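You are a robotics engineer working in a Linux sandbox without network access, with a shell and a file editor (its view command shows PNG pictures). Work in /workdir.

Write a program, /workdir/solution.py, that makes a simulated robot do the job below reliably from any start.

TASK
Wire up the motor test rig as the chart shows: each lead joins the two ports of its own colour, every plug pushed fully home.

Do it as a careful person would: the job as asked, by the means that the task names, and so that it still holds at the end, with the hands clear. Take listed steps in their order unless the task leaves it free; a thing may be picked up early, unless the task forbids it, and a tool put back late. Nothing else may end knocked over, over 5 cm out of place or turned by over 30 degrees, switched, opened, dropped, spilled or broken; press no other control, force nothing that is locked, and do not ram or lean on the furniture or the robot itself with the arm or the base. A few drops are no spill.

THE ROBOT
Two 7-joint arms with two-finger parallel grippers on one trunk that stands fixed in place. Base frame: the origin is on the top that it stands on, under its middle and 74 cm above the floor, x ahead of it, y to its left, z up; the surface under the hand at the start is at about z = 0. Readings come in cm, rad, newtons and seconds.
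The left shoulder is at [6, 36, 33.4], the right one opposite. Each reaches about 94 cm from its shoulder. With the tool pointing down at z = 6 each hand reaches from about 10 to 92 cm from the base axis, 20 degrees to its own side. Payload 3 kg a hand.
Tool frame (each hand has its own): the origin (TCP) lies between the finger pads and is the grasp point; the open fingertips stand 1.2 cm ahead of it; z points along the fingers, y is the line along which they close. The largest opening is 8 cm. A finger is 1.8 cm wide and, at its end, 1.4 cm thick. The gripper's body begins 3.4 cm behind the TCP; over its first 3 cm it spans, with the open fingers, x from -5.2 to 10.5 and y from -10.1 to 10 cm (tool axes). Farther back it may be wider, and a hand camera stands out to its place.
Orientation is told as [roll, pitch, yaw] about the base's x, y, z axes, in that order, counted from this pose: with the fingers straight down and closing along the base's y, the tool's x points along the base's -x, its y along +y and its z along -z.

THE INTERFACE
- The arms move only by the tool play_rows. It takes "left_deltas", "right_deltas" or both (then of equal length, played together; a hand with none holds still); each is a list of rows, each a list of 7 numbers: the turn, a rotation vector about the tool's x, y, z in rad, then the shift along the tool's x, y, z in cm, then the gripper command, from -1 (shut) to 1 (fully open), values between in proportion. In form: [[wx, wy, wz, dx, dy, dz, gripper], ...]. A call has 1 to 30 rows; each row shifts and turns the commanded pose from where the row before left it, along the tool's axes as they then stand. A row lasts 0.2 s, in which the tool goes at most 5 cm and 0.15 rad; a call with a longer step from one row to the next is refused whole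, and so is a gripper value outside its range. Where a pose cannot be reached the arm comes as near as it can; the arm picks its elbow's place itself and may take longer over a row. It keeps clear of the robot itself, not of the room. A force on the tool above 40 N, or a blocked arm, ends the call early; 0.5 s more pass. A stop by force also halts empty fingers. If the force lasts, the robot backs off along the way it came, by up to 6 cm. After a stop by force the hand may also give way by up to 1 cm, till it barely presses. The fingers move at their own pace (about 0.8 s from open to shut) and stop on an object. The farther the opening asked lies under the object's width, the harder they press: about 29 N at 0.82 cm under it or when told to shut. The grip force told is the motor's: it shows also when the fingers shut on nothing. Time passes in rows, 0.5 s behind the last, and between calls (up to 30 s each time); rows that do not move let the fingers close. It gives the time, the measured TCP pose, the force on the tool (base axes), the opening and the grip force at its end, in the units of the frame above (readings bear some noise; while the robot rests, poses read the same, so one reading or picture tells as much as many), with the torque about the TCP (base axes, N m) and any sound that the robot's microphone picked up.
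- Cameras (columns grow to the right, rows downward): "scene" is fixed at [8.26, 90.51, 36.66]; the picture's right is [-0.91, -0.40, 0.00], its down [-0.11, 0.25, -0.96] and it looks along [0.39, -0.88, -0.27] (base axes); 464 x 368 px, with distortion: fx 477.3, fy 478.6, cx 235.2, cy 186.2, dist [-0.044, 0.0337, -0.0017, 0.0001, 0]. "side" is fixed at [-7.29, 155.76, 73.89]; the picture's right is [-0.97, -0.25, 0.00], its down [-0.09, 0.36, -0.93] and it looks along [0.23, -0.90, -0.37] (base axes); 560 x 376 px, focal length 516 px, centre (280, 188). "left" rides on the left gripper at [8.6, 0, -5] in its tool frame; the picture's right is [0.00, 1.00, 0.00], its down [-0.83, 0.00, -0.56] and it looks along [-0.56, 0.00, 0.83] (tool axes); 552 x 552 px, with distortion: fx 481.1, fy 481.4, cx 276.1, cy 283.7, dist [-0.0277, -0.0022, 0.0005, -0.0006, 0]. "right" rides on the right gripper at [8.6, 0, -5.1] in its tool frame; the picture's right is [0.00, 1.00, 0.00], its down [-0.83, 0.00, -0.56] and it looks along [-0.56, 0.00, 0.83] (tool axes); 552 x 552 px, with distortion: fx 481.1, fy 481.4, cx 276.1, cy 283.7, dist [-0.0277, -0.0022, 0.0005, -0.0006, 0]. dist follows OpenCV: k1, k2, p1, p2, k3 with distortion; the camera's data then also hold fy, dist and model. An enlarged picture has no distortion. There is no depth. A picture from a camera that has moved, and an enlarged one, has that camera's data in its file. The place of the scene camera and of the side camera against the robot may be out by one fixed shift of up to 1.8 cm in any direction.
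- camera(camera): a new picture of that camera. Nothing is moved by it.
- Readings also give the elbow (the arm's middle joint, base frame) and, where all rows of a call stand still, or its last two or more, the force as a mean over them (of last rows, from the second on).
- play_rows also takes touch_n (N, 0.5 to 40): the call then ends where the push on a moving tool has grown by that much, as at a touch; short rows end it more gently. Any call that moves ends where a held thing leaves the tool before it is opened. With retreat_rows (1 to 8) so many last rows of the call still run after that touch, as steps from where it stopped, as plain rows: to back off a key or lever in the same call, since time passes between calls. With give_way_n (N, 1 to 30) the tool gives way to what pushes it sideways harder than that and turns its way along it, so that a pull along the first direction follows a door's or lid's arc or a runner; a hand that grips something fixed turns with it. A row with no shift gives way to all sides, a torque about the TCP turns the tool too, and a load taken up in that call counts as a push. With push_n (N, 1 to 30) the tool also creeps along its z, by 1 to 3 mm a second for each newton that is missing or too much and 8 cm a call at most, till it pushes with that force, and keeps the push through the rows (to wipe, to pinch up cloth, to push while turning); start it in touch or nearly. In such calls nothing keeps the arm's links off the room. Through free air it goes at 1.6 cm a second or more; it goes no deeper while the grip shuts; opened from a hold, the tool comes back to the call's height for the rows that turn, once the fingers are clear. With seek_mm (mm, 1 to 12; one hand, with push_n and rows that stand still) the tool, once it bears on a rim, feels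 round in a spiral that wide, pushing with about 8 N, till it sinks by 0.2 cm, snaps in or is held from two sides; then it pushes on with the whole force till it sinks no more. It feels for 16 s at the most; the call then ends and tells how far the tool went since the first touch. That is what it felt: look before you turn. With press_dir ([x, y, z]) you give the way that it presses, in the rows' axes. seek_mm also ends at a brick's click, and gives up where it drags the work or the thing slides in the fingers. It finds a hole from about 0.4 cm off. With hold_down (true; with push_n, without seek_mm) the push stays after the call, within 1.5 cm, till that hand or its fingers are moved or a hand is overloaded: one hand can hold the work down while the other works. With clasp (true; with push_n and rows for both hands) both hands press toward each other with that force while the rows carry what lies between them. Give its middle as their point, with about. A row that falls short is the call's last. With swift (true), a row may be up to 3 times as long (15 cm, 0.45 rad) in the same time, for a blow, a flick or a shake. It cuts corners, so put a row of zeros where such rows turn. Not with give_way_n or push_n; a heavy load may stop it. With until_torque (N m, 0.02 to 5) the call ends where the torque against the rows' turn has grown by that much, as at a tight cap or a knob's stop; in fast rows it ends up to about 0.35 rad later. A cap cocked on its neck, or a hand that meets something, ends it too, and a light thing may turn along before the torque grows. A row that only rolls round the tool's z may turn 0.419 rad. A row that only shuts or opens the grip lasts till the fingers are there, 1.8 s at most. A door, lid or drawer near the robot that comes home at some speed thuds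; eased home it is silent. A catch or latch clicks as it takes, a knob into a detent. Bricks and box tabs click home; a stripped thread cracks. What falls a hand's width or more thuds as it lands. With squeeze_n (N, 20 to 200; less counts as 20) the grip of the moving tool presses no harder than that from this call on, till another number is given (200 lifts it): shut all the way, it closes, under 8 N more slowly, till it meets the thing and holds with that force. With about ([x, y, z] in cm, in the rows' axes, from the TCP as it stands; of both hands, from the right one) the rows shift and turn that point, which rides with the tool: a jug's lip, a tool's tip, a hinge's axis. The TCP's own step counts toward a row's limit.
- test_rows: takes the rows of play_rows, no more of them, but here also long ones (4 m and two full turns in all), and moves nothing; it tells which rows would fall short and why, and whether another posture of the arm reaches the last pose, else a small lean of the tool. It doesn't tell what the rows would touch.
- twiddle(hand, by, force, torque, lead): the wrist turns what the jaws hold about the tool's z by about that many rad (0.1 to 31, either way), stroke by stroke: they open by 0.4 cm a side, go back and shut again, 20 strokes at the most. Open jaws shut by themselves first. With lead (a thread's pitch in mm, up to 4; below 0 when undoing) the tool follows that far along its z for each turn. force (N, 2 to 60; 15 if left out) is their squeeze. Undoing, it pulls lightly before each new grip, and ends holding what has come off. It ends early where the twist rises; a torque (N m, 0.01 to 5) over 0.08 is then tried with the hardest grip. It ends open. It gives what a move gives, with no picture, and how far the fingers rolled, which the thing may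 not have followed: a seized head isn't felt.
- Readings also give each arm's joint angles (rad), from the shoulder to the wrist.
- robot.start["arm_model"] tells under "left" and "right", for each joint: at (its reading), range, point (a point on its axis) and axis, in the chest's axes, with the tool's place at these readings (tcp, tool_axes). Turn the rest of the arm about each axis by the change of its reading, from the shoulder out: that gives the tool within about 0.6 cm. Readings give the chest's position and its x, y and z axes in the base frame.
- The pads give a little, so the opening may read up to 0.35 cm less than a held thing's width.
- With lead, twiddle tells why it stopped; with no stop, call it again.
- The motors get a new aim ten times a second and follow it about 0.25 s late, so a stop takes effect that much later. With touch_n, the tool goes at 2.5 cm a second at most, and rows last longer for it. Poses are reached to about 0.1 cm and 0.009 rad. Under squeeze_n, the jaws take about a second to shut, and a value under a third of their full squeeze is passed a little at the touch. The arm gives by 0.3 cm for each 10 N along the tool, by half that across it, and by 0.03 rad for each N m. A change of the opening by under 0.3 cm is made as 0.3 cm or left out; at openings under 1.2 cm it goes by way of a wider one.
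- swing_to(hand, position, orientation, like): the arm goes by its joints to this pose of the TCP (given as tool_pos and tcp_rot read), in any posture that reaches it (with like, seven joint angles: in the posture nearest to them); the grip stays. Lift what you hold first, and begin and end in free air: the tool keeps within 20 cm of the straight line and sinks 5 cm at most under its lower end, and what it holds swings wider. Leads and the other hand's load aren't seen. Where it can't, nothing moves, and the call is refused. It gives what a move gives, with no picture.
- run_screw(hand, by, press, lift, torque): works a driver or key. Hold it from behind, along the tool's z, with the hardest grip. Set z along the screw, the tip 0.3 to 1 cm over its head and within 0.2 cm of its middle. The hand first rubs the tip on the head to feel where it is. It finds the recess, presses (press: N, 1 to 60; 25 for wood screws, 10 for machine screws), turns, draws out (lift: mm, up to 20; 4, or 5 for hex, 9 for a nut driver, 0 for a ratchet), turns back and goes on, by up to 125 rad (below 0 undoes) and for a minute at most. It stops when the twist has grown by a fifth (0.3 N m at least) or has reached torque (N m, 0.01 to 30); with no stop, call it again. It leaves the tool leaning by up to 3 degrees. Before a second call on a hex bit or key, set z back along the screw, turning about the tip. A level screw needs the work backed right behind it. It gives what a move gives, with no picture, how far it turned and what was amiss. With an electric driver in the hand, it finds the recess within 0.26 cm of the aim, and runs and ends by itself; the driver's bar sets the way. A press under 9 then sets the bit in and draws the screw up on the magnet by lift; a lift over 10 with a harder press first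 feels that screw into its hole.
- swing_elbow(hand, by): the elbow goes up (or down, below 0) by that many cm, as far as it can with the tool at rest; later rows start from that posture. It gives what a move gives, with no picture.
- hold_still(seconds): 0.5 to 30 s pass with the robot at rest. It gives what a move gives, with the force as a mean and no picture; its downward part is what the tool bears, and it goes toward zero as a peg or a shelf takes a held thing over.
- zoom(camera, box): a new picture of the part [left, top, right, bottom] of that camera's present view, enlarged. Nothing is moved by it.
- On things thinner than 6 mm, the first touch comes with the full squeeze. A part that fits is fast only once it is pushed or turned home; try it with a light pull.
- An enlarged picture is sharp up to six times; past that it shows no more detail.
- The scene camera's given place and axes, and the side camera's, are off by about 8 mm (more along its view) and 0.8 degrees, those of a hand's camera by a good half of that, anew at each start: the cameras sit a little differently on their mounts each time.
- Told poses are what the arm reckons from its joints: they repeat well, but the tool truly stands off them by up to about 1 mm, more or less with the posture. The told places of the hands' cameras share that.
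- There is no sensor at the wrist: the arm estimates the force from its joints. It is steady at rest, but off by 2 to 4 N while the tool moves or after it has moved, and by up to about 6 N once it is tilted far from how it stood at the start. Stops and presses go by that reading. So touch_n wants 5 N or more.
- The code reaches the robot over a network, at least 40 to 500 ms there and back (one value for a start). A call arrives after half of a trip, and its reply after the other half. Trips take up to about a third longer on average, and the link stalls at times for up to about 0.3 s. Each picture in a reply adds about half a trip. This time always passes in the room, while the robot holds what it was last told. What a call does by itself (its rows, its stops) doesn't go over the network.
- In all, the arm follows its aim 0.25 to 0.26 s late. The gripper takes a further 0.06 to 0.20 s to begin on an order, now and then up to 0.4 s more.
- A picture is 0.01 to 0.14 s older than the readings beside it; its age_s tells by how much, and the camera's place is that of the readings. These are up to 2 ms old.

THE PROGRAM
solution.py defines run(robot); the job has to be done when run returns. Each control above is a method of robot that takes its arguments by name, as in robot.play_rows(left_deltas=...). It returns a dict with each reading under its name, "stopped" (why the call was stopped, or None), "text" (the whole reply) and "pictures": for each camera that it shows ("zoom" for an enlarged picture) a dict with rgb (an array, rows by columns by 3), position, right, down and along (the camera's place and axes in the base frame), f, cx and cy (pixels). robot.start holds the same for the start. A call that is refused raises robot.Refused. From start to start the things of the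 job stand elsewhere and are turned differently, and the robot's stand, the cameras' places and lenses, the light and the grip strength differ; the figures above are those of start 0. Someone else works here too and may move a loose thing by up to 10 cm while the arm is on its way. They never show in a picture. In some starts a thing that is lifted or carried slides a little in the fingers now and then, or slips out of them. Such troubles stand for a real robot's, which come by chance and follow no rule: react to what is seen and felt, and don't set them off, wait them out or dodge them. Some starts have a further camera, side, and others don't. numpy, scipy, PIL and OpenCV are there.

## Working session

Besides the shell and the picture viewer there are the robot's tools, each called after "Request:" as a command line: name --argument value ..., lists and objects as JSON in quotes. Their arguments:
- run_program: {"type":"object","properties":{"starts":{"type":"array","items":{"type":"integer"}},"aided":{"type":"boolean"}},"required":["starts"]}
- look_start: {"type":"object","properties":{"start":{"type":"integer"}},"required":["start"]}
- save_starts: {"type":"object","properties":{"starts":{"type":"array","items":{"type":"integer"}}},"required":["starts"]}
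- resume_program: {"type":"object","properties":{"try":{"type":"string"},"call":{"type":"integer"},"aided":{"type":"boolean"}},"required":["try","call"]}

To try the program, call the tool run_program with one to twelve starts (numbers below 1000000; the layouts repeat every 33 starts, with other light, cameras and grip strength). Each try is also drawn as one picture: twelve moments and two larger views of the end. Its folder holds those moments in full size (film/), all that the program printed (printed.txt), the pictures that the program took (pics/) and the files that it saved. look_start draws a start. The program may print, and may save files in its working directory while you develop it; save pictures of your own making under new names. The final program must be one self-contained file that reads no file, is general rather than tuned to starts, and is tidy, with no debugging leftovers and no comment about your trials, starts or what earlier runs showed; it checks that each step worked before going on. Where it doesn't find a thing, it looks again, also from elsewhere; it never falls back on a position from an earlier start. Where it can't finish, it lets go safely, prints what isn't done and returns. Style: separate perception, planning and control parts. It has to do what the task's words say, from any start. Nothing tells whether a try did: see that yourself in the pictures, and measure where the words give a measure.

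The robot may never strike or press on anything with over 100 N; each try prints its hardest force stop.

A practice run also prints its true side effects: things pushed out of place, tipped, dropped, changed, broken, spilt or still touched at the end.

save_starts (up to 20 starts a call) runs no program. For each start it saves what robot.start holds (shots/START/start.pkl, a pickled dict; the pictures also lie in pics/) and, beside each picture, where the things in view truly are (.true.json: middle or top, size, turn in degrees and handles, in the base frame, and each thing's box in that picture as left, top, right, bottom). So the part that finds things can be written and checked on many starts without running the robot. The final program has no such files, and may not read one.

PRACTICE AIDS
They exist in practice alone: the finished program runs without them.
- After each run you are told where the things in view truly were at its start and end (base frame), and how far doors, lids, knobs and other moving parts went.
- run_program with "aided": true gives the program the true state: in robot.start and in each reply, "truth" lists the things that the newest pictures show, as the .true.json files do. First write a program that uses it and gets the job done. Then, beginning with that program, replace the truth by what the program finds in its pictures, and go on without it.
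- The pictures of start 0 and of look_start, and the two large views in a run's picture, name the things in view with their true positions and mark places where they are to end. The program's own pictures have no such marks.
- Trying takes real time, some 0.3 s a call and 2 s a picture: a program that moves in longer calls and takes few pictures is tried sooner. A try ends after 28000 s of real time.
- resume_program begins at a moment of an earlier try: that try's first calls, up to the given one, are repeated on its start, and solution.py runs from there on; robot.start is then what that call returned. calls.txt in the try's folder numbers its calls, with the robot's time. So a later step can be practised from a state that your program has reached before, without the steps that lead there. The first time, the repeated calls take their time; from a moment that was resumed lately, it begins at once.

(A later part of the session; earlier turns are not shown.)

```bash
cd /workdir && cat src/i_job.py
```

```text
# =============================================================================
# The job
# =============================================================================

# The leans about the tool's axes, in degrees, through which a binding blade is rocked.
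ROCKING = ((0, 0, 0), (0, 4, 0), (0, -4, 0), (3, 0, 3), (-3, 0, -3),
           (0, 9, 0), (0, -9, 0), (-3, 0, 5), (3, 0, -5), (0, 0, 0))


class Job:
    ROUNDS, ATTEMPTS = 3, 6

    def __init__(self, robot):
        self.hands, self.room, self.floor = Hands(robot), Room(), Floor()
        self.planner = Planner(robot.start, self.room, self.floor)
        self.arms = self.planner.arms
        self.eyes = Eyes(self.hands, self.arms)
        self.rigs = {}          # the rig's pose as each arm reckons it
        self.ports = {}         # colour: its two ports, the outer one first
        self.spots = {}         # colour: where its lead was last seen or left
        self.loads = {}         # hand: what it holds

    def wire_up(self):
        self.study_rig()
        self.survey()
        for _ in range(self.ROUNDS):
            for colour in COLOURS:
                self.wire(colour)
            self.attempt("ports", self.check_ports)
            if all(map(self.wired, COLOURS)):
                break

    def wired(self, colour):
        return all(port in self.room.seated for port in self.ports[colour])

    def wire(self, colour):
        """Plug in both ends of a lead, starting a plug anew after each trouble."""
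        troubles = 0
        while not self.wired(colour) and troubles < self.ATTEMPTS:
            worked = self.attempt(f"{colour} lead", self.connect, self.errand(colour))
            troubles += not worked
            if self.hands.pops or not worked:
                self.attempt("ports", self.check_ports)

    def attempt(self, subject, step, *arguments):
        """Tells whether the step worked; if not, the hands are empty and back again."""
        try:
            step(*arguments)
            return True
        except Trouble as trouble:
            print(f"{subject}: {trouble}")
            self.recover()
            return False

    def errand(self, colour):
        first, second = sorted(self.ports[colour], key=lambda port: port in self.room.seated)
        return self.planner.errand(PlugShape(colour), first, second if second in self.room.seated else None)

    def connect(self, errand):
        try:
            giver = self.pick_up(errand)
        except NoGrasp as trouble:
            self.rearrange(errand, trouble.plug)
            raise
        self.hand_over(giver, errand)
        self.plug_in(other(giver), errand)

    def rearrange(self, errand, plug):
        """Lay a lead whose plugs cannot be taken down anew; if need be, unplug its other end for that."""
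        shape, picks = errand.shape, []
        if errand.anchor is None:
            picks, plug = self.planner.pinches(shape), None
        elif plug is not None:
            picks = self.planner.pinches(shape, plug)
        if shape.colour in self.spots:
            self.planner.note_mishap(self.spots[shape.colour])
        if picks:
            self.pinch_up(errand, picks[0], plug)
            self.set_down(picks[0].hand)
            self.rest(picks[0].hand)
        elif errand.anchor is not None:
            self.plug_in(*self.unplug(shape, errand.anchor_port))

    def recover(self):
        """Put down what is still held, and bring both hands back."""
        for hand in sorted(HANDS, key=lambda hand: hand in self.loads):
            for step in (self.set_down, self.let_go, self.rest):
                try:
                    step(hand)
                except Trouble as trouble:
                    print(trouble)

    # --- moving ------------------------------------------------------------------------------------

    def go(self, hand, joints, load=None):
        """Swing to the posture; tells whether there was a way."""
        if np.abs(self.hands.joints(hand) - joints).max() < 0.02:
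            return True
        way = self.planner.route(hand, self.hands.state(), joints, load)
        for posture in way or ():
            self.hands.swing(hand, self.arms[hand], posture)
        return way is not None

    def go_to_any(self, hand, poses, dislike=0.0):
        joints, _, cost = self.planner.approaches(hand, np.array(poses), self.hands.width(hand),
                                                  near=self.hands.joints(hand))
        cost = cost + dislike
        cost[~self.planner.clear_of_partner(hand, joints, 8, self.hands.joints(other(hand)))] = np.inf
        return any(self.go(hand, joints[i]) for i in np.argsort(cost)[:3] if np.isfinite(cost[i]))

    def rest(self, hand):
        """Bring the arm back; where it finds no way, it first draws the hand back."""
        for _ in range(4):
            if self.go(hand, self.planner.rests[hand]):
                return
            self.hands.touch(hand, self.planner.retreat(hand, self.hands.state()), 12, 0.5)
        raise Trouble(f"the {hand} arm found no way back")

    def look_at(self, hand, point, distance):
        ways = np.array(list(itertools.product((0, -40, 40, -80, 80), (0, -14, 12)))) * DEG
        poses = [viewing_pose(point, distance, yaw, STRAIGHT_DOWN + lean) for yaw, lean in ways]
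        return self.go_to_any(hand, poses, np.abs(ways) @ (0.3, 4))

    # --- getting to know the bench -----------------------------------------------------------------

    def study_rig(self):
        for hand in HANDS:
            pose = self.hands.pose(hand)
            self.hands.slide(hand, shifted(pose, max(36 - pose[2, 3], 0.1) * UP), 4)
        self.rest("right")
        for place in ((35, 3, 0), (25, 12, 0), (40, 18, 0), (35, -12, 0), (20, -5, 0)):
            if self.look_at("left", np.array(place), 44):
                self.room.rig = find_rig(self.eyes.view("left"))
                if self.room.rig is not None:
                    break
        else:
            raise Trouble("the rig was not found")
        for hand in HANDS:
            self.study_camera(hand)
            self.rest(hand)

    def study_camera(self, hand):
        """See the ports from several sides, to learn the camera's mount and colours and the rig's pose."""
        middle, views = apply(self.room.rig, (-3.5, 3, 2.6)), []
        for distance, yaw, pitch in ((38, 0, 34), (27, 0, 5), (27, 50, 5), (27, 95, 0), (27, 95, 28), (27, 140, 30)):
            if self.go_to_any(hand, [viewing_pose(middle, distance + more, -self.arms[hand].side * yaw * DEG, pitch * DEG)
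                                     for more in (0, 6)], (0, 1)):
                views.append(self.eyes.view(hand))
        self.eyes.mounts[hand], self.rigs[hand] = calibrate(views, self.room.rig)
        self.room.rig = self.rigs[hand]
        self.eyes.palettes[hand] = palette = Palette(views[0], self.room.rig)
        names = [palette.port_colour(views[0], place) for place in apply(self.room.rig, PORT_PLACES)]
        if all(names.count(colour) == 2 for colour in COLOURS):
            outward = np.argsort(-length(PORT_PLACES - (0, 3, 0)))
            self.ports = {colour: [port for port in outward if names[port] == colour] for colour in COLOURS}
            self.room.pairs = list(self.ports.values())

    def survey(self):
        """Look the whole bench over for the chart and the loose leads."""
        views = []
        for hand in HANDS:
            for x, y in ((15, 19), (40, 22)):
                if self.look_at(hand, np.array([x, self.arms[hand].side * y, 0]), 46):
                    views.append(self.eyes.view(hand))
                    self.floor.take_in(views[-1], self.room)
            self.rest(hand)
        if self.room.chart is None:
            self.room.chart = find_chart(self.floor)
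        for colour in COLOURS:
            shape = PlugShape(colour)
            if not any(port in self.room.seated for port in self.ports[colour]):
                found = distinct([plug for view in views for plug in find_plugs(view, shape, self.room)], shape)
                places = [shape.centre(plug) for _, plug in found[:1]] + [p for p, _ in self.floor.strands(colour)]
                self.spots.update({colour: place for place in places[:1]})

    def check_ports(self):
        """See which ports hold a plug, and push on the plugs that may not be home."""
        self.hands.pops, self.room.rig, views = 0, self.rigs["left"], []
        self.rest("right")
        self.hands.fingers("left", 8)
        middle = apply(self.room.rig, (-3.5, 4, 3))
        for yaw in np.array((0, -50, -100)) * DEG:
            if self.go_to_any("left", [viewing_pose(middle, far, yaw, 0) for far in (29, 35)], (0, 1)):
                views.append(self.eyes.view("left"))
        self.rest("left")
        for colour, ports in self.ports.items():
            shape = PlugShape(colour)
            for port in ports if views else ():
                rise, fit = standing_plug(views, self.rigs["left"], port, shape)
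                if fit == 0:
                    self.note_empty(shape, port)
                elif rise > 0.4 if port in self.room.seated else fit > 0.55:
                    self.push_again(shape, port, rise)

    def note_empty(self, shape, port):
        if port in self.room.seated:
            print(f"{shape.colour} lead: a plug is out of its port again")
            self.spots[shape.colour] = self.room.port(port) + 4 * self.room.seated.pop(port)

    # --- taking a lead up --------------------------------------------------------------------------

    def look_for(self, errand):
        """Look for the lead's loose plugs from one place after another. Each time that there seem to be
        some, gives the hand that sees them and each (score, pose)."""
        shape = errand.shape
        for attempt in range(3):
            if attempt == 2 and errand.anchor is None or shape.colour not in self.spots:
                self.survey()
            spot = self.spots.get(shape.colour, self.room.port(errand.port))
            if errand.anchor is not None and attempt:
                spot = errand.anchor + (3 - 2 * attempt) * 5 * np.cross(UP, unit(spot - errand.anchor))
            hand = "left" if spot[1] > 0 else "right"
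            self.rest(other(hand))
            self.hands.fingers(hand, 8)
            if self.look_at(hand, spot * (1, 1, 0), 34 + 5 * attempt):
                view = self.eyes.view(hand)
                self.floor.take_in(view, self.room)
                found = [(score, plug) for score, plug in find_plugs(view, shape, self.room)
                         if errand.anchor is None or length(plug[:3, 3] - errand.anchor) < CABLE_LENGTH + 3]
                if found:
                    yield hand, found[:2]

    def look_from_side(self, hand, shape, plug):
        """A close view of a lying plug from its side, in a list that is empty if there is no way to one."""
        middle, yaw = shape.centre(plug), np.arctan2(plug[1, 2], plug[0, 2])
        ways = np.array(list(itertools.product((-90, 90), (0, -25, 25, -50, 50), (0, 10), (26, 33))))
        poses = np.array([viewing_pose(middle, far, yaw + (side + off) * DEG, pitch * DEG)
                          for side, off, pitch, far in ways])
        rays = middle + np.arange(2, 14, 2)[:, None, None] * unit((poses @ CAMERA)[:, :3, 3] - middle)
        hidden = 5 * (self.room.distance(rays).min(0) < 0.5) + (self.room.loop_distance(rays).min(0) < 0)
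        found = self.go_to_any(hand, poses, np.abs(ways) @ (0, 0.03, 0.08, 0.08) + hidden)
        return [self.eyes.close_view(hand, middle + UP, 10)] if found else []

    def loose_plugs(self, errand):
        """The lead's loose plugs that a closer look confirms, the handiest first, each with its views."""
        shape, confirmed = errand.shape, False
        for hand, found in self.look_for(errand):
            found = ranked((min((pick.cost for pick in self.planner.picks(shape, plug)), default=50) - 5 * score,
                            plug, self.eyes.close_view(hand, shape.centre(plug), 10)) for score, plug in found)
            for _, plug, above in found:
                views = [above] + self.look_from_side(hand, shape, plug)
                plug, fit = locate_resting_plug(views, shape, plug, self.room)
                if fit > 0.58:
                    confirmed = True
                    yield plug, views
            if confirmed:
                return

    def choose_pick(self, errand):
        """The best grasp, with its plug, the roll of that plug's blade, and the side to which the cable bends."""
        shape = errand.shape
        stuck = None
        for plug, views in self.loose_plugs(errand):
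            stuck, self.spots[shape.colour] = plug, shape.centre(plug)
            roll = turn("z", resting_roll(views, shape, plug) if shape.keyed else 0)
            curl = self.floor.curl(shape, plug) * (errand.anchor is None)
            for pick in self.planner.useful_picks(errand, plug @ roll, curl):
                return pick, plug, roll, curl
        raise NoGrasp("no loose plug was found" if stuck is None else "no plug can be taken where it lies", stuck)

    def pick_up(self, errand):
        """Take a plug by its front end, across the fingers; tells with which hand."""
        shape = errand.shape
        pick, plug, roll, curl = self.choose_pick(errand)
        with self.planner.venture(pick.pose[:3, 3]):
            self.hover(pick)
            near = self.eyes.close_view(pick.hand, shape.points(plug, 2.0)[0], 7)
            plug, (fit,) = fit_plug([near], [1e-3], shape, plug, (0.03, 0.3, 0.2, 0.1, 0.02))
            if fit < 0.4:
                raise Trouble("the plug is not where it was seen")
            for play in (0.06, -0.1):
                pose = self.planner.front_grasp(shape, plug, *pick.way, play)
                if pose is not None:
                    break
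            else:
                raise Trouble("there is no room for the fingers")
            self.grasp(pick.hand, pose, PICK_OPENING, (0.8, 1.35))
        hold = centred(inverse(self.hands.pose(pick.hand)) @ plug @ roll)
        self.take_up(pick.hand, Load(shape, hold, errand.anchor, curl @ pose[:3, :3]))
        return pick.hand

    def pinch_up(self, errand, pick, plug):
        """Take a lead by any part of it, or close to the plug if that is given."""
        with self.planner.venture(pick.pose[:3, 3]):
            self.hover(pick)
            self.grasp(pick.hand, pick.pose, PINCH_OPENING, (0.15, 1.6))
        hold = make_pose((0, 0, 0.9)) @ turn("y", 90 * DEG) if plug is None else centred(inverse(pick.pose) @ plug)
        self.take_up(pick.hand, Load(errand.shape, hold, errand.anchor))

    def unplug(self, shape, port):
        """Draw a plug out of its port again; gives the hand that holds it and the errand back."""
        hand, grip, roll = self.go_over_plug(shape, port)
        seat = seated_pose(self.room.rig, port, shape)
        pose = seat @ turn("z", roll) @ inverse(grip)
        self.grasp(hand, pose, RELEASE_OPENING, (0.8, 1.35), 2.3)
        curl = self.room.seated.pop(port) @ pose[:3, :3]
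        self.loads[hand] = load = Load(shape, inverse(pose) @ seat, None, curl, np.sign(curl[0]))
        self.hands.shift(hand, 2.5 * UP, 0.25)
        self.hands.pops = 0
        self.take_up(hand, load, 0.8 * (self.spots[shape.colour] - self.room.port(port)) * (1, 1, 0))
        return hand, self.planner.errand(shape, port, None)

    def go_over_plug(self, shape, port):
        """Bring a hand over a plug in its port, so that the cable will run out between the fingers.
        Gives the hand, its grip to be, and its roll about the plug."""
        for _, hand, grip, way in self.planner.standing_grasps(shape, port)[:4]:
            self.rest(other(hand))
            self.hands.fingers(hand, RELEASE_OPENING + 1)
            if self.go(hand, way.hover):
                self.room.rig = self.rigs[hand]
                return hand, grip, way.roll
        raise Trouble("there is no way to the plug in its port")

    def hover(self, pick):
        self.rest(other(pick.hand))
        self.hands.fingers(pick.hand, PICK_OPENING + 1.5)
        if not self.go(pick.hand, pick.hover):
            raise Trouble("there is no way to the lead")

    def grasp(self, hand, pose, opening, widths, slow=1.4):
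        """Come in along the fingers and shut them; what they hold has to be as wide as expected."""
        self.hands.opening[hand] = opening
        self.hands.slide(hand, backed(pose, slow), 1.2)
        self.hands.touch(hand, pose, 12, 0.25)
        if length((self.hands.pose(hand) - pose)[:3, 3]) > 0.4:
            raise Trouble("something is in the fingers' way")
        self.hands.fingers(hand, 0)
        if not widths[0] < self.hands.width(hand) < widths[1]:
            raise Trouble("the grasp missed")

    def take_up(self, hand, load, toward=np.zeros(3)):
        self.loads[hand] = load
        self.floor.forget(load.shape.colour)
        pose = self.hands.pose(hand)
        _, top, _ = self.planner.lift(hand, self.hands.joints(hand), pose, load, toward)
        rise = min(top[2, 3] - pose[2, 3], 3)
        self.hands.trace(hand, [shifted(pose, rise * UP), top], 1.5)

    # --- passing a plug on -------------------------------------------------------------------------

    def hand_over(self, giver, errand):
        """Pass the plug to the other hand, which takes it from behind, pointing along the fingers."""
        shape, taker, load = errand.shape, other(giver), self.loads[giver]
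        grip, insertions = self.planner.takers_grip(taker, errand)
        for meeting in self.planner.meetings(giver, self.hands.joints(giver), load, errand, grip, insertions)[:6]:
            if self.go(giver, meeting.giving, load):
                self.hands.fingers(taker, TAKE_OPENING)
                if self.go(taker, meeting.hover):
                    break
        else:
            raise Trouble("the hands cannot meet")
        view = self.eyes.grip_view(taker, giver, shape.centre(load.hold), 7)
        seen, fit = track_plug(view, 0.1, shape, load.hold, (0.2, 0.02, 0.15, 0.02, 0.15))
        pose = self.hands.pose(giver) @ (seen if fit > 0.5 else load.hold) @ turn("z", meeting.roll) @ inverse(grip)
        self.grasp(taker, pose, TAKE_OPENING, (0.8, 1.35))
        hold = grip @ turn("z", -meeting.roll if shape.keyed else 0)
        self.loads = {taker: Load(shape, hold, load.anchor, meeting.curl, meeting.outlet)}
        self.hands.fingers(giver, PICK_OPENING + 1)
        self.hands.slide(giver, backed(self.hands.pose(giver), HOVER))
        self.rest(giver)
        self.measure_hold(taker)

    def measure_hold(self, hand):
        """See how the plug sits in the fingers; tells how far the camera has it beside their middle."""
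        load, shape = self.loads[hand], self.loads[hand].shape
        view = self.eyes.grip_view(hand, hand, shape.points(load.hold, 1.8)[0], 5)
        hold, fit = track_plug(view, 0.03, shape, load.hold, (0.25, 0.1, 0.25, 0.01, 0.1))
        if shape.keyed:
            blade, blade_fit = track_blade([view], shape, hold)
            hold, fit = (blade, blade_fit) if blade_fit > 0.6 else (hold, fit)
        hold = hold if fit > 0.4 else load.hold
        if fit < 0.25 or hold[2, 2] < np.cos(22 * DEG):
            raise Trouble("the plug sits badly in the fingers")
        load.hold = centred(hold)
        return hold[1, 3]

    # --- plugging in and putting down --------------------------------------------------------------

    def plug_in(self, hand, errand):
        shape, load, self.room.rig = errand.shape, self.loads[hand], self.rigs[hand]
        ways = self.planner.insertions(hand, errand, load.hold, (0, np.pi) if shape.keyed else ROLLS,
                                       self.hands.joints(hand), load.curl)
        way = self.lay_down(hand, errand, ways) if load.anchor is None else self.go_over_port(hand, ways)
        (self.push_blade_home if shape.keyed else self.push_pin_home)(hand, errand, way.roll)
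        self.room.seated[errand.port] = BEARINGS[bearing_of(self.hands.pose(hand)[:3, :3] @ load.curl)]
        del self.loads[hand]
        self.hands.relax(hand)
        self.hands.fingers(hand, RELEASE_OPENING)
        self.hands.back(hand, 2)
        self.push_on_shoulder(hand, shape, errand.port, load.outlet)

    def push_again(self, shape, port, rise):
        self.room.seated.setdefault(port, np.zeros(3))
        hand = self.go_over_plug(shape, port)[0]
        self.push_on_shoulder(hand, shape, port, np.sign(self.room.seated[port] @ self.hands.pose(hand)[:3, 0]), rise)

    def push_on_shoulder(self, hand, shape, port, outlet, rise=0.0):
        """Push a plug fully home with the fingertips on its shoulder, feel that it is, and leave it."""
        seat = seated_pose(self.room.rig, port, shape)
        axes = (inverse(seat) @ self.hands.pose(hand))[:2, :2]
        home = seat @ turn("z", np.arctan2(-axes[0, 1], axes[1, 1])) @ inverse(inline_hold(shape, -SHOULDER_GAP))
        self.hands.opening[hand] = RELEASE_OPENING
        self.hands.play(hand, straight(self.hands.pose(hand), shifted(home, (0.45 + rise) * UP), 0.7))
        self.hands.fingers(hand, NECK_OPENING)
        for force in (12, 20):
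            self.hands.press(hand, force)
            height = (self.hands.pose(hand) - home)[2, 3]
            if height < 0.12:
                break
        self.note_height(port, height)
        self.hands.relax(hand)
        self.let_go(hand, outlet)
        self.rest(hand)

    def note_height(self, port, height):
        pass

    def go_over_port(self, hand, ways):
        """Go to the first of the insertions to which there is a way, and give it."""
        for way in ways[:4]:
            if self.go(hand, way.hover, self.loads[hand]):
                return way
        raise Trouble("there is no way to the port")

    def lay_down(self, hand, errand, ways):
        """Go to the port so that the lead's other plug comes to lie beside the rig; gives the insertion."""
        load = self.loads[hand]
        for first, poses, way in itertools.islice(self.planner.lay_downs(hand, errand, ways, load.curl), 4):
            if self.go(hand, first, load):
                out = unit((poses[0] - way.pose)[:3, 3] * (1, 1, 0))
                self.hands.trace(hand, poses[1:], 1.2)
                self.planner.note_laying(errand.port, out)
                self.spots[load.shape.colour] = self.room.port(errand.port) + 12 * out
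                return way
        raise Trouble("there is no way to lay the lead down")

    def push_pin_home(self, hand, errand, roll):
        """Line the pin up with its hole, feel for that, and push till the plug snaps in."""
        load, shape, port = self.loads[hand], errand.shape, self.room.port(errand.port)
        seat = seated_pose(self.room.rig, errand.port, shape) @ turn("z", roll)
        favoured = unit((self.spots[shape.colour] - port if load.anchor is None else port - load.anchor) * (1, 1, 0))
        for shifts in itertools.islice(self.planner.entries(errand, load, seat @ inverse(load.hold), favoured), 5):
            self.hands.slide(hand, shifted(seat @ inverse(load.hold), (shape.pin + 2.5) * UP), 1.0)
            aside = self.measure_hold(hand)
            tool = shifted(seat, self.disc_offset(hand, port)) @ inverse(shifted(load.hold, (0, aside, 0)))
            self.hands.trace(hand, [shifted(tool, by) for by in shifts], 0.6)
            snapped = self.hands.press(hand, 24, seek_mm=4)
            *astray, height = (self.hands.pose(hand) - tool)[:3, 3]
            if height < shape.pin - 0.35 and (snapped or length(np.array(astray)) < 0.35 and self.twist_home(hand)):
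                return
            self.hands.relax(hand)
        self.hands.shift(hand, 3 * UP)
        raise Trouble("the plug did not snap in")

    def disc_offset(self, hand, place):
        """By how much the hand's camera has a port off its place; nothing, where it is not clearly seen."""
        offset = locate_discs(self.eyes.close_view(hand, place, 5), place[None], 0.2)[0] - place
        return offset if length(offset) < 0.3 else np.zeros(3)

    def twist_home(self, hand):
        """Push on a pin that binds in its hole, twisting it to and fro; tells whether it snapped in."""
        tip = self.loads[hand].hold[:3, 3]
        spins = self.planner.twisting(hand, self.hands.joints(hand), self.hands.pose(hand), tip)
        return any(self.hands.rock(hand, 25, spins, tip) for _ in range(2))

    def push_blade_home(self, hand, errand, roll):
        """Line the blade up with its slot, tap about for that, and push till the plug snaps in."""
        for _ in range(4):
            mouth = self.line_up_blade(hand, errand, roll)
            if self.tap_for_slot(hand, mouth) and self.rock_home(hand):
                return
            self.hands.relax(hand)
            self.hands.shift(hand, 3.5 * UP)
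            self.measure_hold(hand)
        raise Trouble("the plug did not snap in")

    def line_up_blade(self, hand, errand, roll):
        """Measure the blade in the fingers against several backgrounds, and the port from close by.
        Gives the plug's pose with its tip in the slot's mouth."""
        load, shape, views = self.loads[hand], errand.shape, []
        mouth = shifted(seated_pose(self.room.rig, errand.port, shape), shape.pin * UP)
        for height in (7.5, 5, 2.5):
            self.hands.slide(hand, shifted(mouth @ turn("z", roll) @ inverse(load.hold), height * UP))
            views.append(self.eyes.grip_view(hand, hand, load.hold[:3, 3], 4))
        hold, fit = track_blade(views, shape, load.hold)
        load.hold = hold if fit > 0.58 else load.hold
        self.hands.shift(hand, 1.5 * UP)
        ways = [way for half in (0, np.pi)
                for way in self.planner.insertions(hand, errand, load.hold, [roll + half], self.hands.joints(hand))]
        mouth = mouth @ turn("z", self.go_over_port(hand, ways).roll)
        self.hands.slide(hand, shifted(mouth @ inverse(load.hold), 2.5 * UP))
        return shifted(mouth, self.disc_offset(hand, mouth[:3, 3]))

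    def tap(self, hand, plug):
        """Set the held plug down lightly at this pose; gives where it came to rest."""
        load, now = self.loads[hand], self.hands.pose(hand)
        goal = plug @ inverse(load.hold)
        self.hands.trace(hand, [shifted(now, ((goal - now)[2, 3] + 0.5) * UP), shifted(goal, 0.5 * UP),
                                shifted(goal, 0.3 * UP)], 0.7)
        self.hands.touch(hand, shifted(goal, -0.9 * UP), 7, 0.08)
        return self.hands.pose(hand) @ load.hold

    def tap_for_slot(self, hand, mouth):
        """Tap till the blade sinks into the slot; tells whether it did.

        The picture leaves the tip's place open along the line of sight, which a tap beside the slot settles."""
        load, search = self.loads[hand], SlotSearch(mouth)
        tip = self.tap(hand, shifted(mouth @ make_pose((0, 0.6, 0)), 0.3 * UP))[:3, 3]
        sight = tip - (self.hands.pose(hand) @ CAMERA)[:3, 3]
        load.hold = shifted(load.hold, (mouth[2, 3] - tip[2]) * sight / sight[2] @ self.hands.pose(hand)[:3, :3])
        for _ in range(9):
            plug = self.tap(hand, search.best())
            if plug[2, 3] < mouth[2, 3] - 0.22:
                return True
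            search.rule_out(plug)
        return False

    def rock_home(self, hand):
        """Push on a blade that has entered its slot, rocking it where it binds; tells whether it snapped in."""
        tip, leaning, snapped = self.loads[hand].hold[:3, 3], np.zeros(3), self.hands.heard("snap")
        for lean in np.array(ROCKING) * DEG:
            if snapped:
                break
            snapped, leaning = self.hands.rock(hand, 24, [(lean - leaning) / 5] * 5, tip), lean
        return snapped or self.hands.press(hand, 30, seek_mm=1)

    def set_down(self, hand):
        """Lay what the hand holds on a bare part of the table, and let go of it there."""
        load = self.loads.pop(hand, None)
        if load is None:
            return
        self.spots[load.shape.colour] = self.hands.pose(hand)[:3, 3]
        if self.hands.width(hand) > 0.12:
            self.take_up(hand, load)
            del self.loads[hand]
            for first, poses in itertools.islice(self.planner.set_downs(hand, self.hands.joints(hand), load), 4):
                if self.go(hand, first, load):
                    self.spots[load.shape.colour] = (0.3 * poses[0] + 0.7 * poses[-1])[:3, 3]
                    self.hands.trace(hand, poses[1:], 1.2)
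                    break
            self.let_go(hand, load.outlet)

    def let_go(self, hand, outlet=0):
        """Open the fingers a little, and draw them off the plug and its cable."""
        if self.hands.opening[hand] > 5 or np.abs(self.hands.joints(hand) - self.planner.rests[hand]).max() < 0.1:
            return
        self.hands.fingers(hand, max(self.hands.opening[hand], RELEASE_OPENING))
        self.hands.back(hand, 2.2)
        opening, way = self.planner.withdrawal(hand, self.hands.joints(hand), self.hands.pose(hand), outlet)
        self.hands.fingers(hand, opening)
        self.hands.play(hand, way)
        self.hands.fingers(hand, 6)


def centred(hold):
    """The hold once the fingers have pressed the plug into their middle plane."""
    along = hold[:3, 2]
    return shifted(tilted(hold, np.cross(along, unit(along * (1, 0, 1)))), (0, -hold[1, 3], 0))


def run(robot):
    job = Job(robot)
    try:
        job.wire_up()
    except Trouble as trouble:
        print(trouble)
        job.recover()
    missing = [colour for colour in COLOURS if not job.ports or not job.wired(colour)]
    print(f"Not wired: {', '.join(missing)}." if missing else "All leads are wired.")
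```

```bash
cd /workdir && cat src/h1_hands.py src/h2_eyes.py src/b_things.py src/a_geometry.py
```

```text
# =============================================================================
# Control
# =============================================================================

ARM_GIVE = np.array([0.015, 0.015, 0.03])       # cm for each newton on a tool that points down


class Hands:
    """The robot's calls, with its latest readings and the hands' commanded openings."""

    def __init__(self, robot):
        self.robot = robot
        self.reading = robot.start
        self.opening = {hand: 8.0 for hand in HANDS}
        self.pops = 0           # how often a plug was heard to come out

    def call(self, tool, **arguments):
        self.reading = getattr(self.robot, tool)(**arguments)
        self.pops += self.heard("pop")

    def pose(self, hand):
        roll, pitch, yaw = self.reading[hand + "_tcp_rot"]
        return tool_pose(self.reading[hand + "_tool_pos"], yaw, pitch, roll)

    def joints(self, hand):
        return np.array(self.reading[hand + "_joint angles"])

    def width(self, hand):
        return self.reading[hand + "_grip_width"]

    def force(self, hand):
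        return np.array(self.reading[hand + "_ft_force"])

    def state(self):
        return {hand: (self.joints(hand), self.width(hand)) for hand in HANDS}

    def heard(self, sound):
        return any(line.startswith("heard") and sound in line for line in self.reading["text"].splitlines())

    def play(self, hand, poses, **options):
        """Lead the tool through the poses; tells why it was stopped, if it was."""
        steps = inverse(np.concatenate([self.pose(hand)[None], poses[:-1]])) @ poses
        rows = np.column_stack([Rotation.from_matrix(steps[:, :3, :3]).as_rotvec(), steps[:, :3, 3],
                                np.full(len(steps), self.opening[hand] / 4 - 1)])
        rows[:, :6] = rows[:, :6].round(6)
        for first in range(0, len(rows), 30):
            self.call("play_rows", **{hand + "_deltas": rows[first:first + 30].tolist()}, **options)
            if self.reading["stopped"]:
                break
        return self.reading["stopped"]

    def slide(self, hand, goal, step=2.5):
        self.trace(hand, [goal], step)

    def trace(self, hand, corners, step):
        """Go straight from corner to corner; the last has to be reached."""
        legs = [straight(a, b, step) for a, b in zip([self.pose(hand), *corners], corners)]
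        stopped, goal = self.play(hand, np.concatenate(legs)), corners[-1]
        if stopped or length((self.pose(hand) - goal)[:3, 3]) > 0.6 or angle_between(self.pose(hand), goal) > 0.06:
            raise Trouble(f"the {hand} hand did not get there ({stopped or 'out of reach'})")

    def shift(self, hand, by, step=1.0):
        """Move the tool by so much, as far as it goes."""
        self.play(hand, straight(self.pose(hand), shifted(self.pose(hand), by), step))

    def back(self, hand, distance):
        self.shift(hand, -distance * self.pose(hand)[:3, 2])

    def stand(self, hand, rows=1, **options):
        return self.play(hand, np.array([self.pose(hand)] * rows), **options)

    def fingers(self, hand, opening):
        if opening != self.opening[hand] or abs(opening - self.width(hand)) > 0.3:
            self.opening[hand] = opening
            self.stand(hand)

    def press(self, hand, force, **options):
        """Push straight down till the force is reached; tells whether a plug snapped in."""
        self.stand(hand, 2, push_n=force, press_dir=(-self.pose(hand)[2, :3]).tolist(), **options)
        return self.heard("snap")

    def relax(self, hand):
        """Give way to the force on the tool, by as much as the arm has been bent by it."""
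        self.play(hand, shifted(self.pose(hand), self.force(hand) * ARM_GIVE)[None])

    def touch(self, hand, goal, force, step):
        """Go slowly toward the goal till the hand meets something."""
        self.play(hand, straight(self.pose(hand), goal, step), touch_n=force)

    def rock(self, hand, force, spins, pivot):
        """Keep pushing while the tool makes small turns about a point in its frame; tells whether a plug snapped in."""
        rows = [[*spin, 0, 0, 0, self.opening[hand] / 4 - 1] for spin in np.vstack([spins, np.zeros((3, 3))]).tolist()]
        self.call("play_rows", **{hand + "_deltas": rows}, push_n=force, about=pivot.tolist())
        return self.heard("snap")

    def swing(self, hand, arm, joints):
        """Go to the posture by the joints; where the robot declines that, lead the tool along the same way."""
        poses = arm.poses(joint_line(self.joints(hand), joints))
        try:
            self.call("swing_to", hand=hand, position=poses[-1, :3, 3].tolist(), like=joints.tolist(),
                      orientation=Rotation.from_matrix(poses[-1, :3, :3] @ TOOL_DOWN).as_euler("xyz").tolist())
        except self.robot.Refused:
            self.trace(hand, poses[1:], 3)
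        if self.reading["stopped"]:
            raise Trouble(f"the {hand} arm was stopped ({self.reading['stopped']})")

    def picture(self, hand):
        return self.robot.camera(camera=hand)["pictures"][hand]

    def enlarged(self, hand, box):
        return self.robot.zoom(camera=hand, box=[int(round(v)) for v in box])["pictures"]["zoom"]
class Eyes:
    """The hands' cameras, with what is known of their mounts and colours."""

    def __init__(self, hands, arms):
        self.hands, self.arms = hands, arms
        self.lenses = {hand: View(hands.reading["pictures"][hand]) for hand in HANDS}
        self.fittings = {hand: inverse(hands.pose(hand)) @ self.lenses[hand].told for hand in HANDS}
        self.mounts = {hand: np.eye(4) for hand in HANDS}
        self.palettes = dict.fromkeys(HANDS)

    def robot_balls(self, hand):
        """The hand's fingers and the other arm, which its camera may see."""
        partner, width = other(hand), self.hands.width(hand)
        fingers = finger_balls(width) + (0, 0, 0, 0.3 * (width > 5))
        centres, radii = self.arms[partner].balls(self.hands.joints(partner)[None], self.hands.width(partner))
        return np.vstack([centres[0], apply(self.hands.pose(hand), fingers[:, :3])]), np.r_[radii, fingers[:, 3]]

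    def view(self, hand):
        return View(self.hands.picture(hand), self.mounts[hand], self.robot_balls(hand), self.palettes[hand])

    def close_view(self, hand, point, size):
        """An enlarged picture of a region `size` wide around the point."""
        lens = self.lenses[hand]
        lens.pose = self.hands.pose(hand) @ self.fittings[hand] @ self.mounts[hand]
        bounds = np.array(lens.image.shape[1::-1])
        half = np.clip(lens.scale(point) * size / 2, bounds[0] / 12, bounds.min() / 2)
        middle = np.clip(lens.project(point), half, bounds - half)
        picture = self.hands.enlarged(hand, np.r_[middle - half, middle + half])
        return View(picture, self.mounts[hand], self.robot_balls(hand), self.palettes[hand], size)

    def grip_view(self, hand, holder, point, size):
        """A close view of what the holder has in its fingers; the point and the view are in that tool's frame."""
        tool = self.hands.pose(holder)
        view = self.close_view(hand, apply(tool, point), size)
        view.pose = inverse(tool) @ view.pose
        return view
# =============================================================================
# The things of the job
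# =============================================================================

CABLE_LENGTH = 22.0
DISC_RADIUS = 1.07
BLADE_WIDTH, BLADE_THICKNESS = 0.8, 0.25
COLOURS = ("blue", "yellow", "orange", "white", "red", "black")     # so each lead leans over filled ports

# The ports' usual colours and their places on the rig, whose origin lies on the table.
PORTS = [("blue", (2.82, -5.94, 2.65)), ("yellow", (0, -5.94, 2.65)), ("orange", (-2.82, -5.94, 2.65)),
         ("blue", (2.82, 0, 2.65)), ("yellow", (0, 0, 2.65)), ("orange", (-2.82, 0, 2.65)),
         ("black", (2.11, 6.65, 2.65)), ("red", (-1.52, 6.65, 2.65)), ("white", (-4.84, 3.33, 2.65)),
         ("white", (-10.37, 3.02, 2.15)), ("red", (-8.57, 12.88, 2.96)), ("black", (-8.57, 15.29, 2.96))]
PORT_PLACES = np.array([place for _, place in PORTS])

# Low and high corners of the rig's parts.
RIG_PLATE = ((-12.7, -12.2, 0), (5.2, 17.8, 0.5))
RIG_PARTS = [((-4.2, -7.2, 0), (4.2, -4.7, 2.65)),      # motor terminals
             ((-3.0, -11.4, 0), (4.1, -7.2, 4.1)),      # motor
             ((-3.2, -11.8, 0), (-2.7, -7.2, 4.5)),     # its mount
             ((-4.7, -10.2, 1.6), (-3.2, -8.5, 3.3)),   # its pinion
             ((-4.3, -1.2, 0), (4.2, 7.9, 2.65)),       # controller
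             ((-5.9, 1.5, 0), (-4.2, 5.1, 2.65)),       # its signal socket
             ((-2.4, 1.5, 0), (3.8, 5.2, 3.25)),        # its heat sink
             ((-11.6, 1.8, 0), (-8.9, 6.1, 2.15)),      # receiver
             ((-10.4, 11.6, 0), (3.9, 16.7, 3.1))]      # battery

CHART_WIDTH, CHART_HEIGHT, CHART_DEPTH, CHART_LEAN = 42.0, 26.5, 19.5, 25 * DEG


class PlugShape:
    """A plug's measures back from its tip. Its frame lies at the tip, with z along the pin
    and x along the wide side of a flat blade."""

    def __init__(self, colour):
        self.colour, self.keyed = colour, colour == "white"
        self.pin_colour = "black" if self.keyed else "brass"
        self.pin, self.radius = (0.92, 0.6) if self.keyed else (1.38, 0.55)
        self.pin_radius = 0.125 if self.keyed else 0.2
        self.shoulder = self.pin + 2.47
        self.middle = (self.pin + self.shoulder) / 2
        self.neck = self.shoulder + 0.43
        self.end = self.neck + 0.43

    @staticmethod
    def points(poses, *behind):
        return apply(poses, [(0, 0, -s) for s in behind])

    def centre(self, poses):
        return apply(poses, (0, 0, -self.middle))

    def nudge(self, values):
        """A shift along the plug's x, y and z, and a turn about x, y and maybe z through the body's middle."""
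        middle = make_pose((0, 0, -self.middle))
        return middle @ small_pose(np.r_[values, 0][:6]) @ inverse(middle)


def seated_pose(rig, port, shape):
    """A plug that is home in the port, its blade along the rig's y."""
    return rig @ make_pose(PORT_PLACES[port] - shape.pin * UP, np.array([(0, 1, 0), (1, 0, 0), (0, 0, -1)]))
import contextlib
import itertools
from collections import namedtuple

import cv2
import numpy as np
from scipy.optimize import least_squares
from scipy.spatial.transform import Rotation

# =============================================================================
# Geometry (cm, rad; a pose is a 4 x 4 matrix, and most helpers take stacks)
# =============================================================================

DEG = np.pi / 180
UP = np.array([0.0, 0.0, 1.0])
TOOL_DOWN = np.diag([-1.0, 1.0, -1.0])
HANDS = ("left", "right")


class Trouble(Exception):
    """A step did not work out; the job decides how to go on."""


class NoGrasp(Trouble):
    """A lead lies so that no plug of it can be taken; plug is the pose of one, if one was found."""

    def __init__(self, reason, plug=None):
        super().__init__(reason)
        self.plug = plug


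def other(hand):
    return "left" if hand == "right" else "right"


def ranked(options):
    """The options that will do, the cheapest first."""
    return sorted((option for option in options if np.isfinite(option[0])), key=lambda option: option[0])


def unit(v):
    v = np.asarray(v, float)
    return v / np.maximum(np.linalg.norm(v, axis=-1, keepdims=True), 1e-9)


def length(v):
    return np.linalg.norm(v, axis=-1)


def flat(angle):
    """The level unit vector at this angle from the base's x."""
    return np.array([np.cos(angle), np.sin(angle), 0.0])


def make_pose(position=(0, 0, 0), axes=np.eye(3)):
    pose = np.eye(4)
    pose[:3, :3], pose[:3, 3] = axes, position
    return pose


def small_pose(values):
    return make_pose(values[:3], Rotation.from_rotvec(values[3:]).as_matrix())


def turn(axis, angle):
    return make_pose(axes=Rotation.from_euler(axis, angle).as_matrix())


def tool_pose(position, yaw, pitch=0.0, roll=0.0):
    """Yaw 0 has the hand's camera toward the robot; pitch over 0 lifts the camera."""
    return make_pose(position, Rotation.from_euler("xyz", [roll, pitch, yaw]).as_matrix() @ TOOL_DOWN)


def shifted(pose, by):
    pose = np.array(pose)
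    pose[..., :3, 3] += by
    return pose


def tilted(pose, spin):
    """The pose turned where it stands, by a rotation vector in the base frame."""
    return make_pose(pose[:3, 3], Rotation.from_rotvec(spin).as_matrix() @ pose[:3, :3])


def backed(pose, by):
    """The pose drawn back along its own z."""
    return shifted(pose, -by * pose[..., :3, 2])


def apply(pose, points):
    return np.asarray(points, float) @ np.swapaxes(pose[..., :3, :3], -1, -2) + (
        pose[..., None, :3, 3] if np.ndim(points) > 1 else pose[..., :3, 3])


def inverse(pose):
    return np.linalg.inv(pose)


def angle_between(a, b):
    return np.arccos(np.clip(((a[..., :3, :3] * b[..., :3, :3]).sum((-1, -2)) - 1) / 2, -1, 1))


def straight(a, b, step, turn_step=0.1):
    """Poses from a (left out) to b, on a line and about one axis."""
    spin = Rotation.from_matrix(b[:3, :3] @ a[:3, :3].T).as_rotvec()
    shift = b[:3, 3] - a[:3, 3]
    count = int(np.ceil(max(length(shift) / step, length(spin) / turn_step, 1e-3)))
    return np.array([make_pose(a[:3, 3] + s * shift, Rotation.from_rotvec(s * spin).as_matrix() @ a[:3, :3])
                     for s in np.arange(1, count + 1) / count])


def box_distance(points, low, high):
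    """Signed distance from points to an axis-parallel box."""
    outside = np.maximum(np.subtract(low, points), np.subtract(points, high))
    return length(np.maximum(outside, 0)) + np.minimum(outside.max(-1), 0)
```

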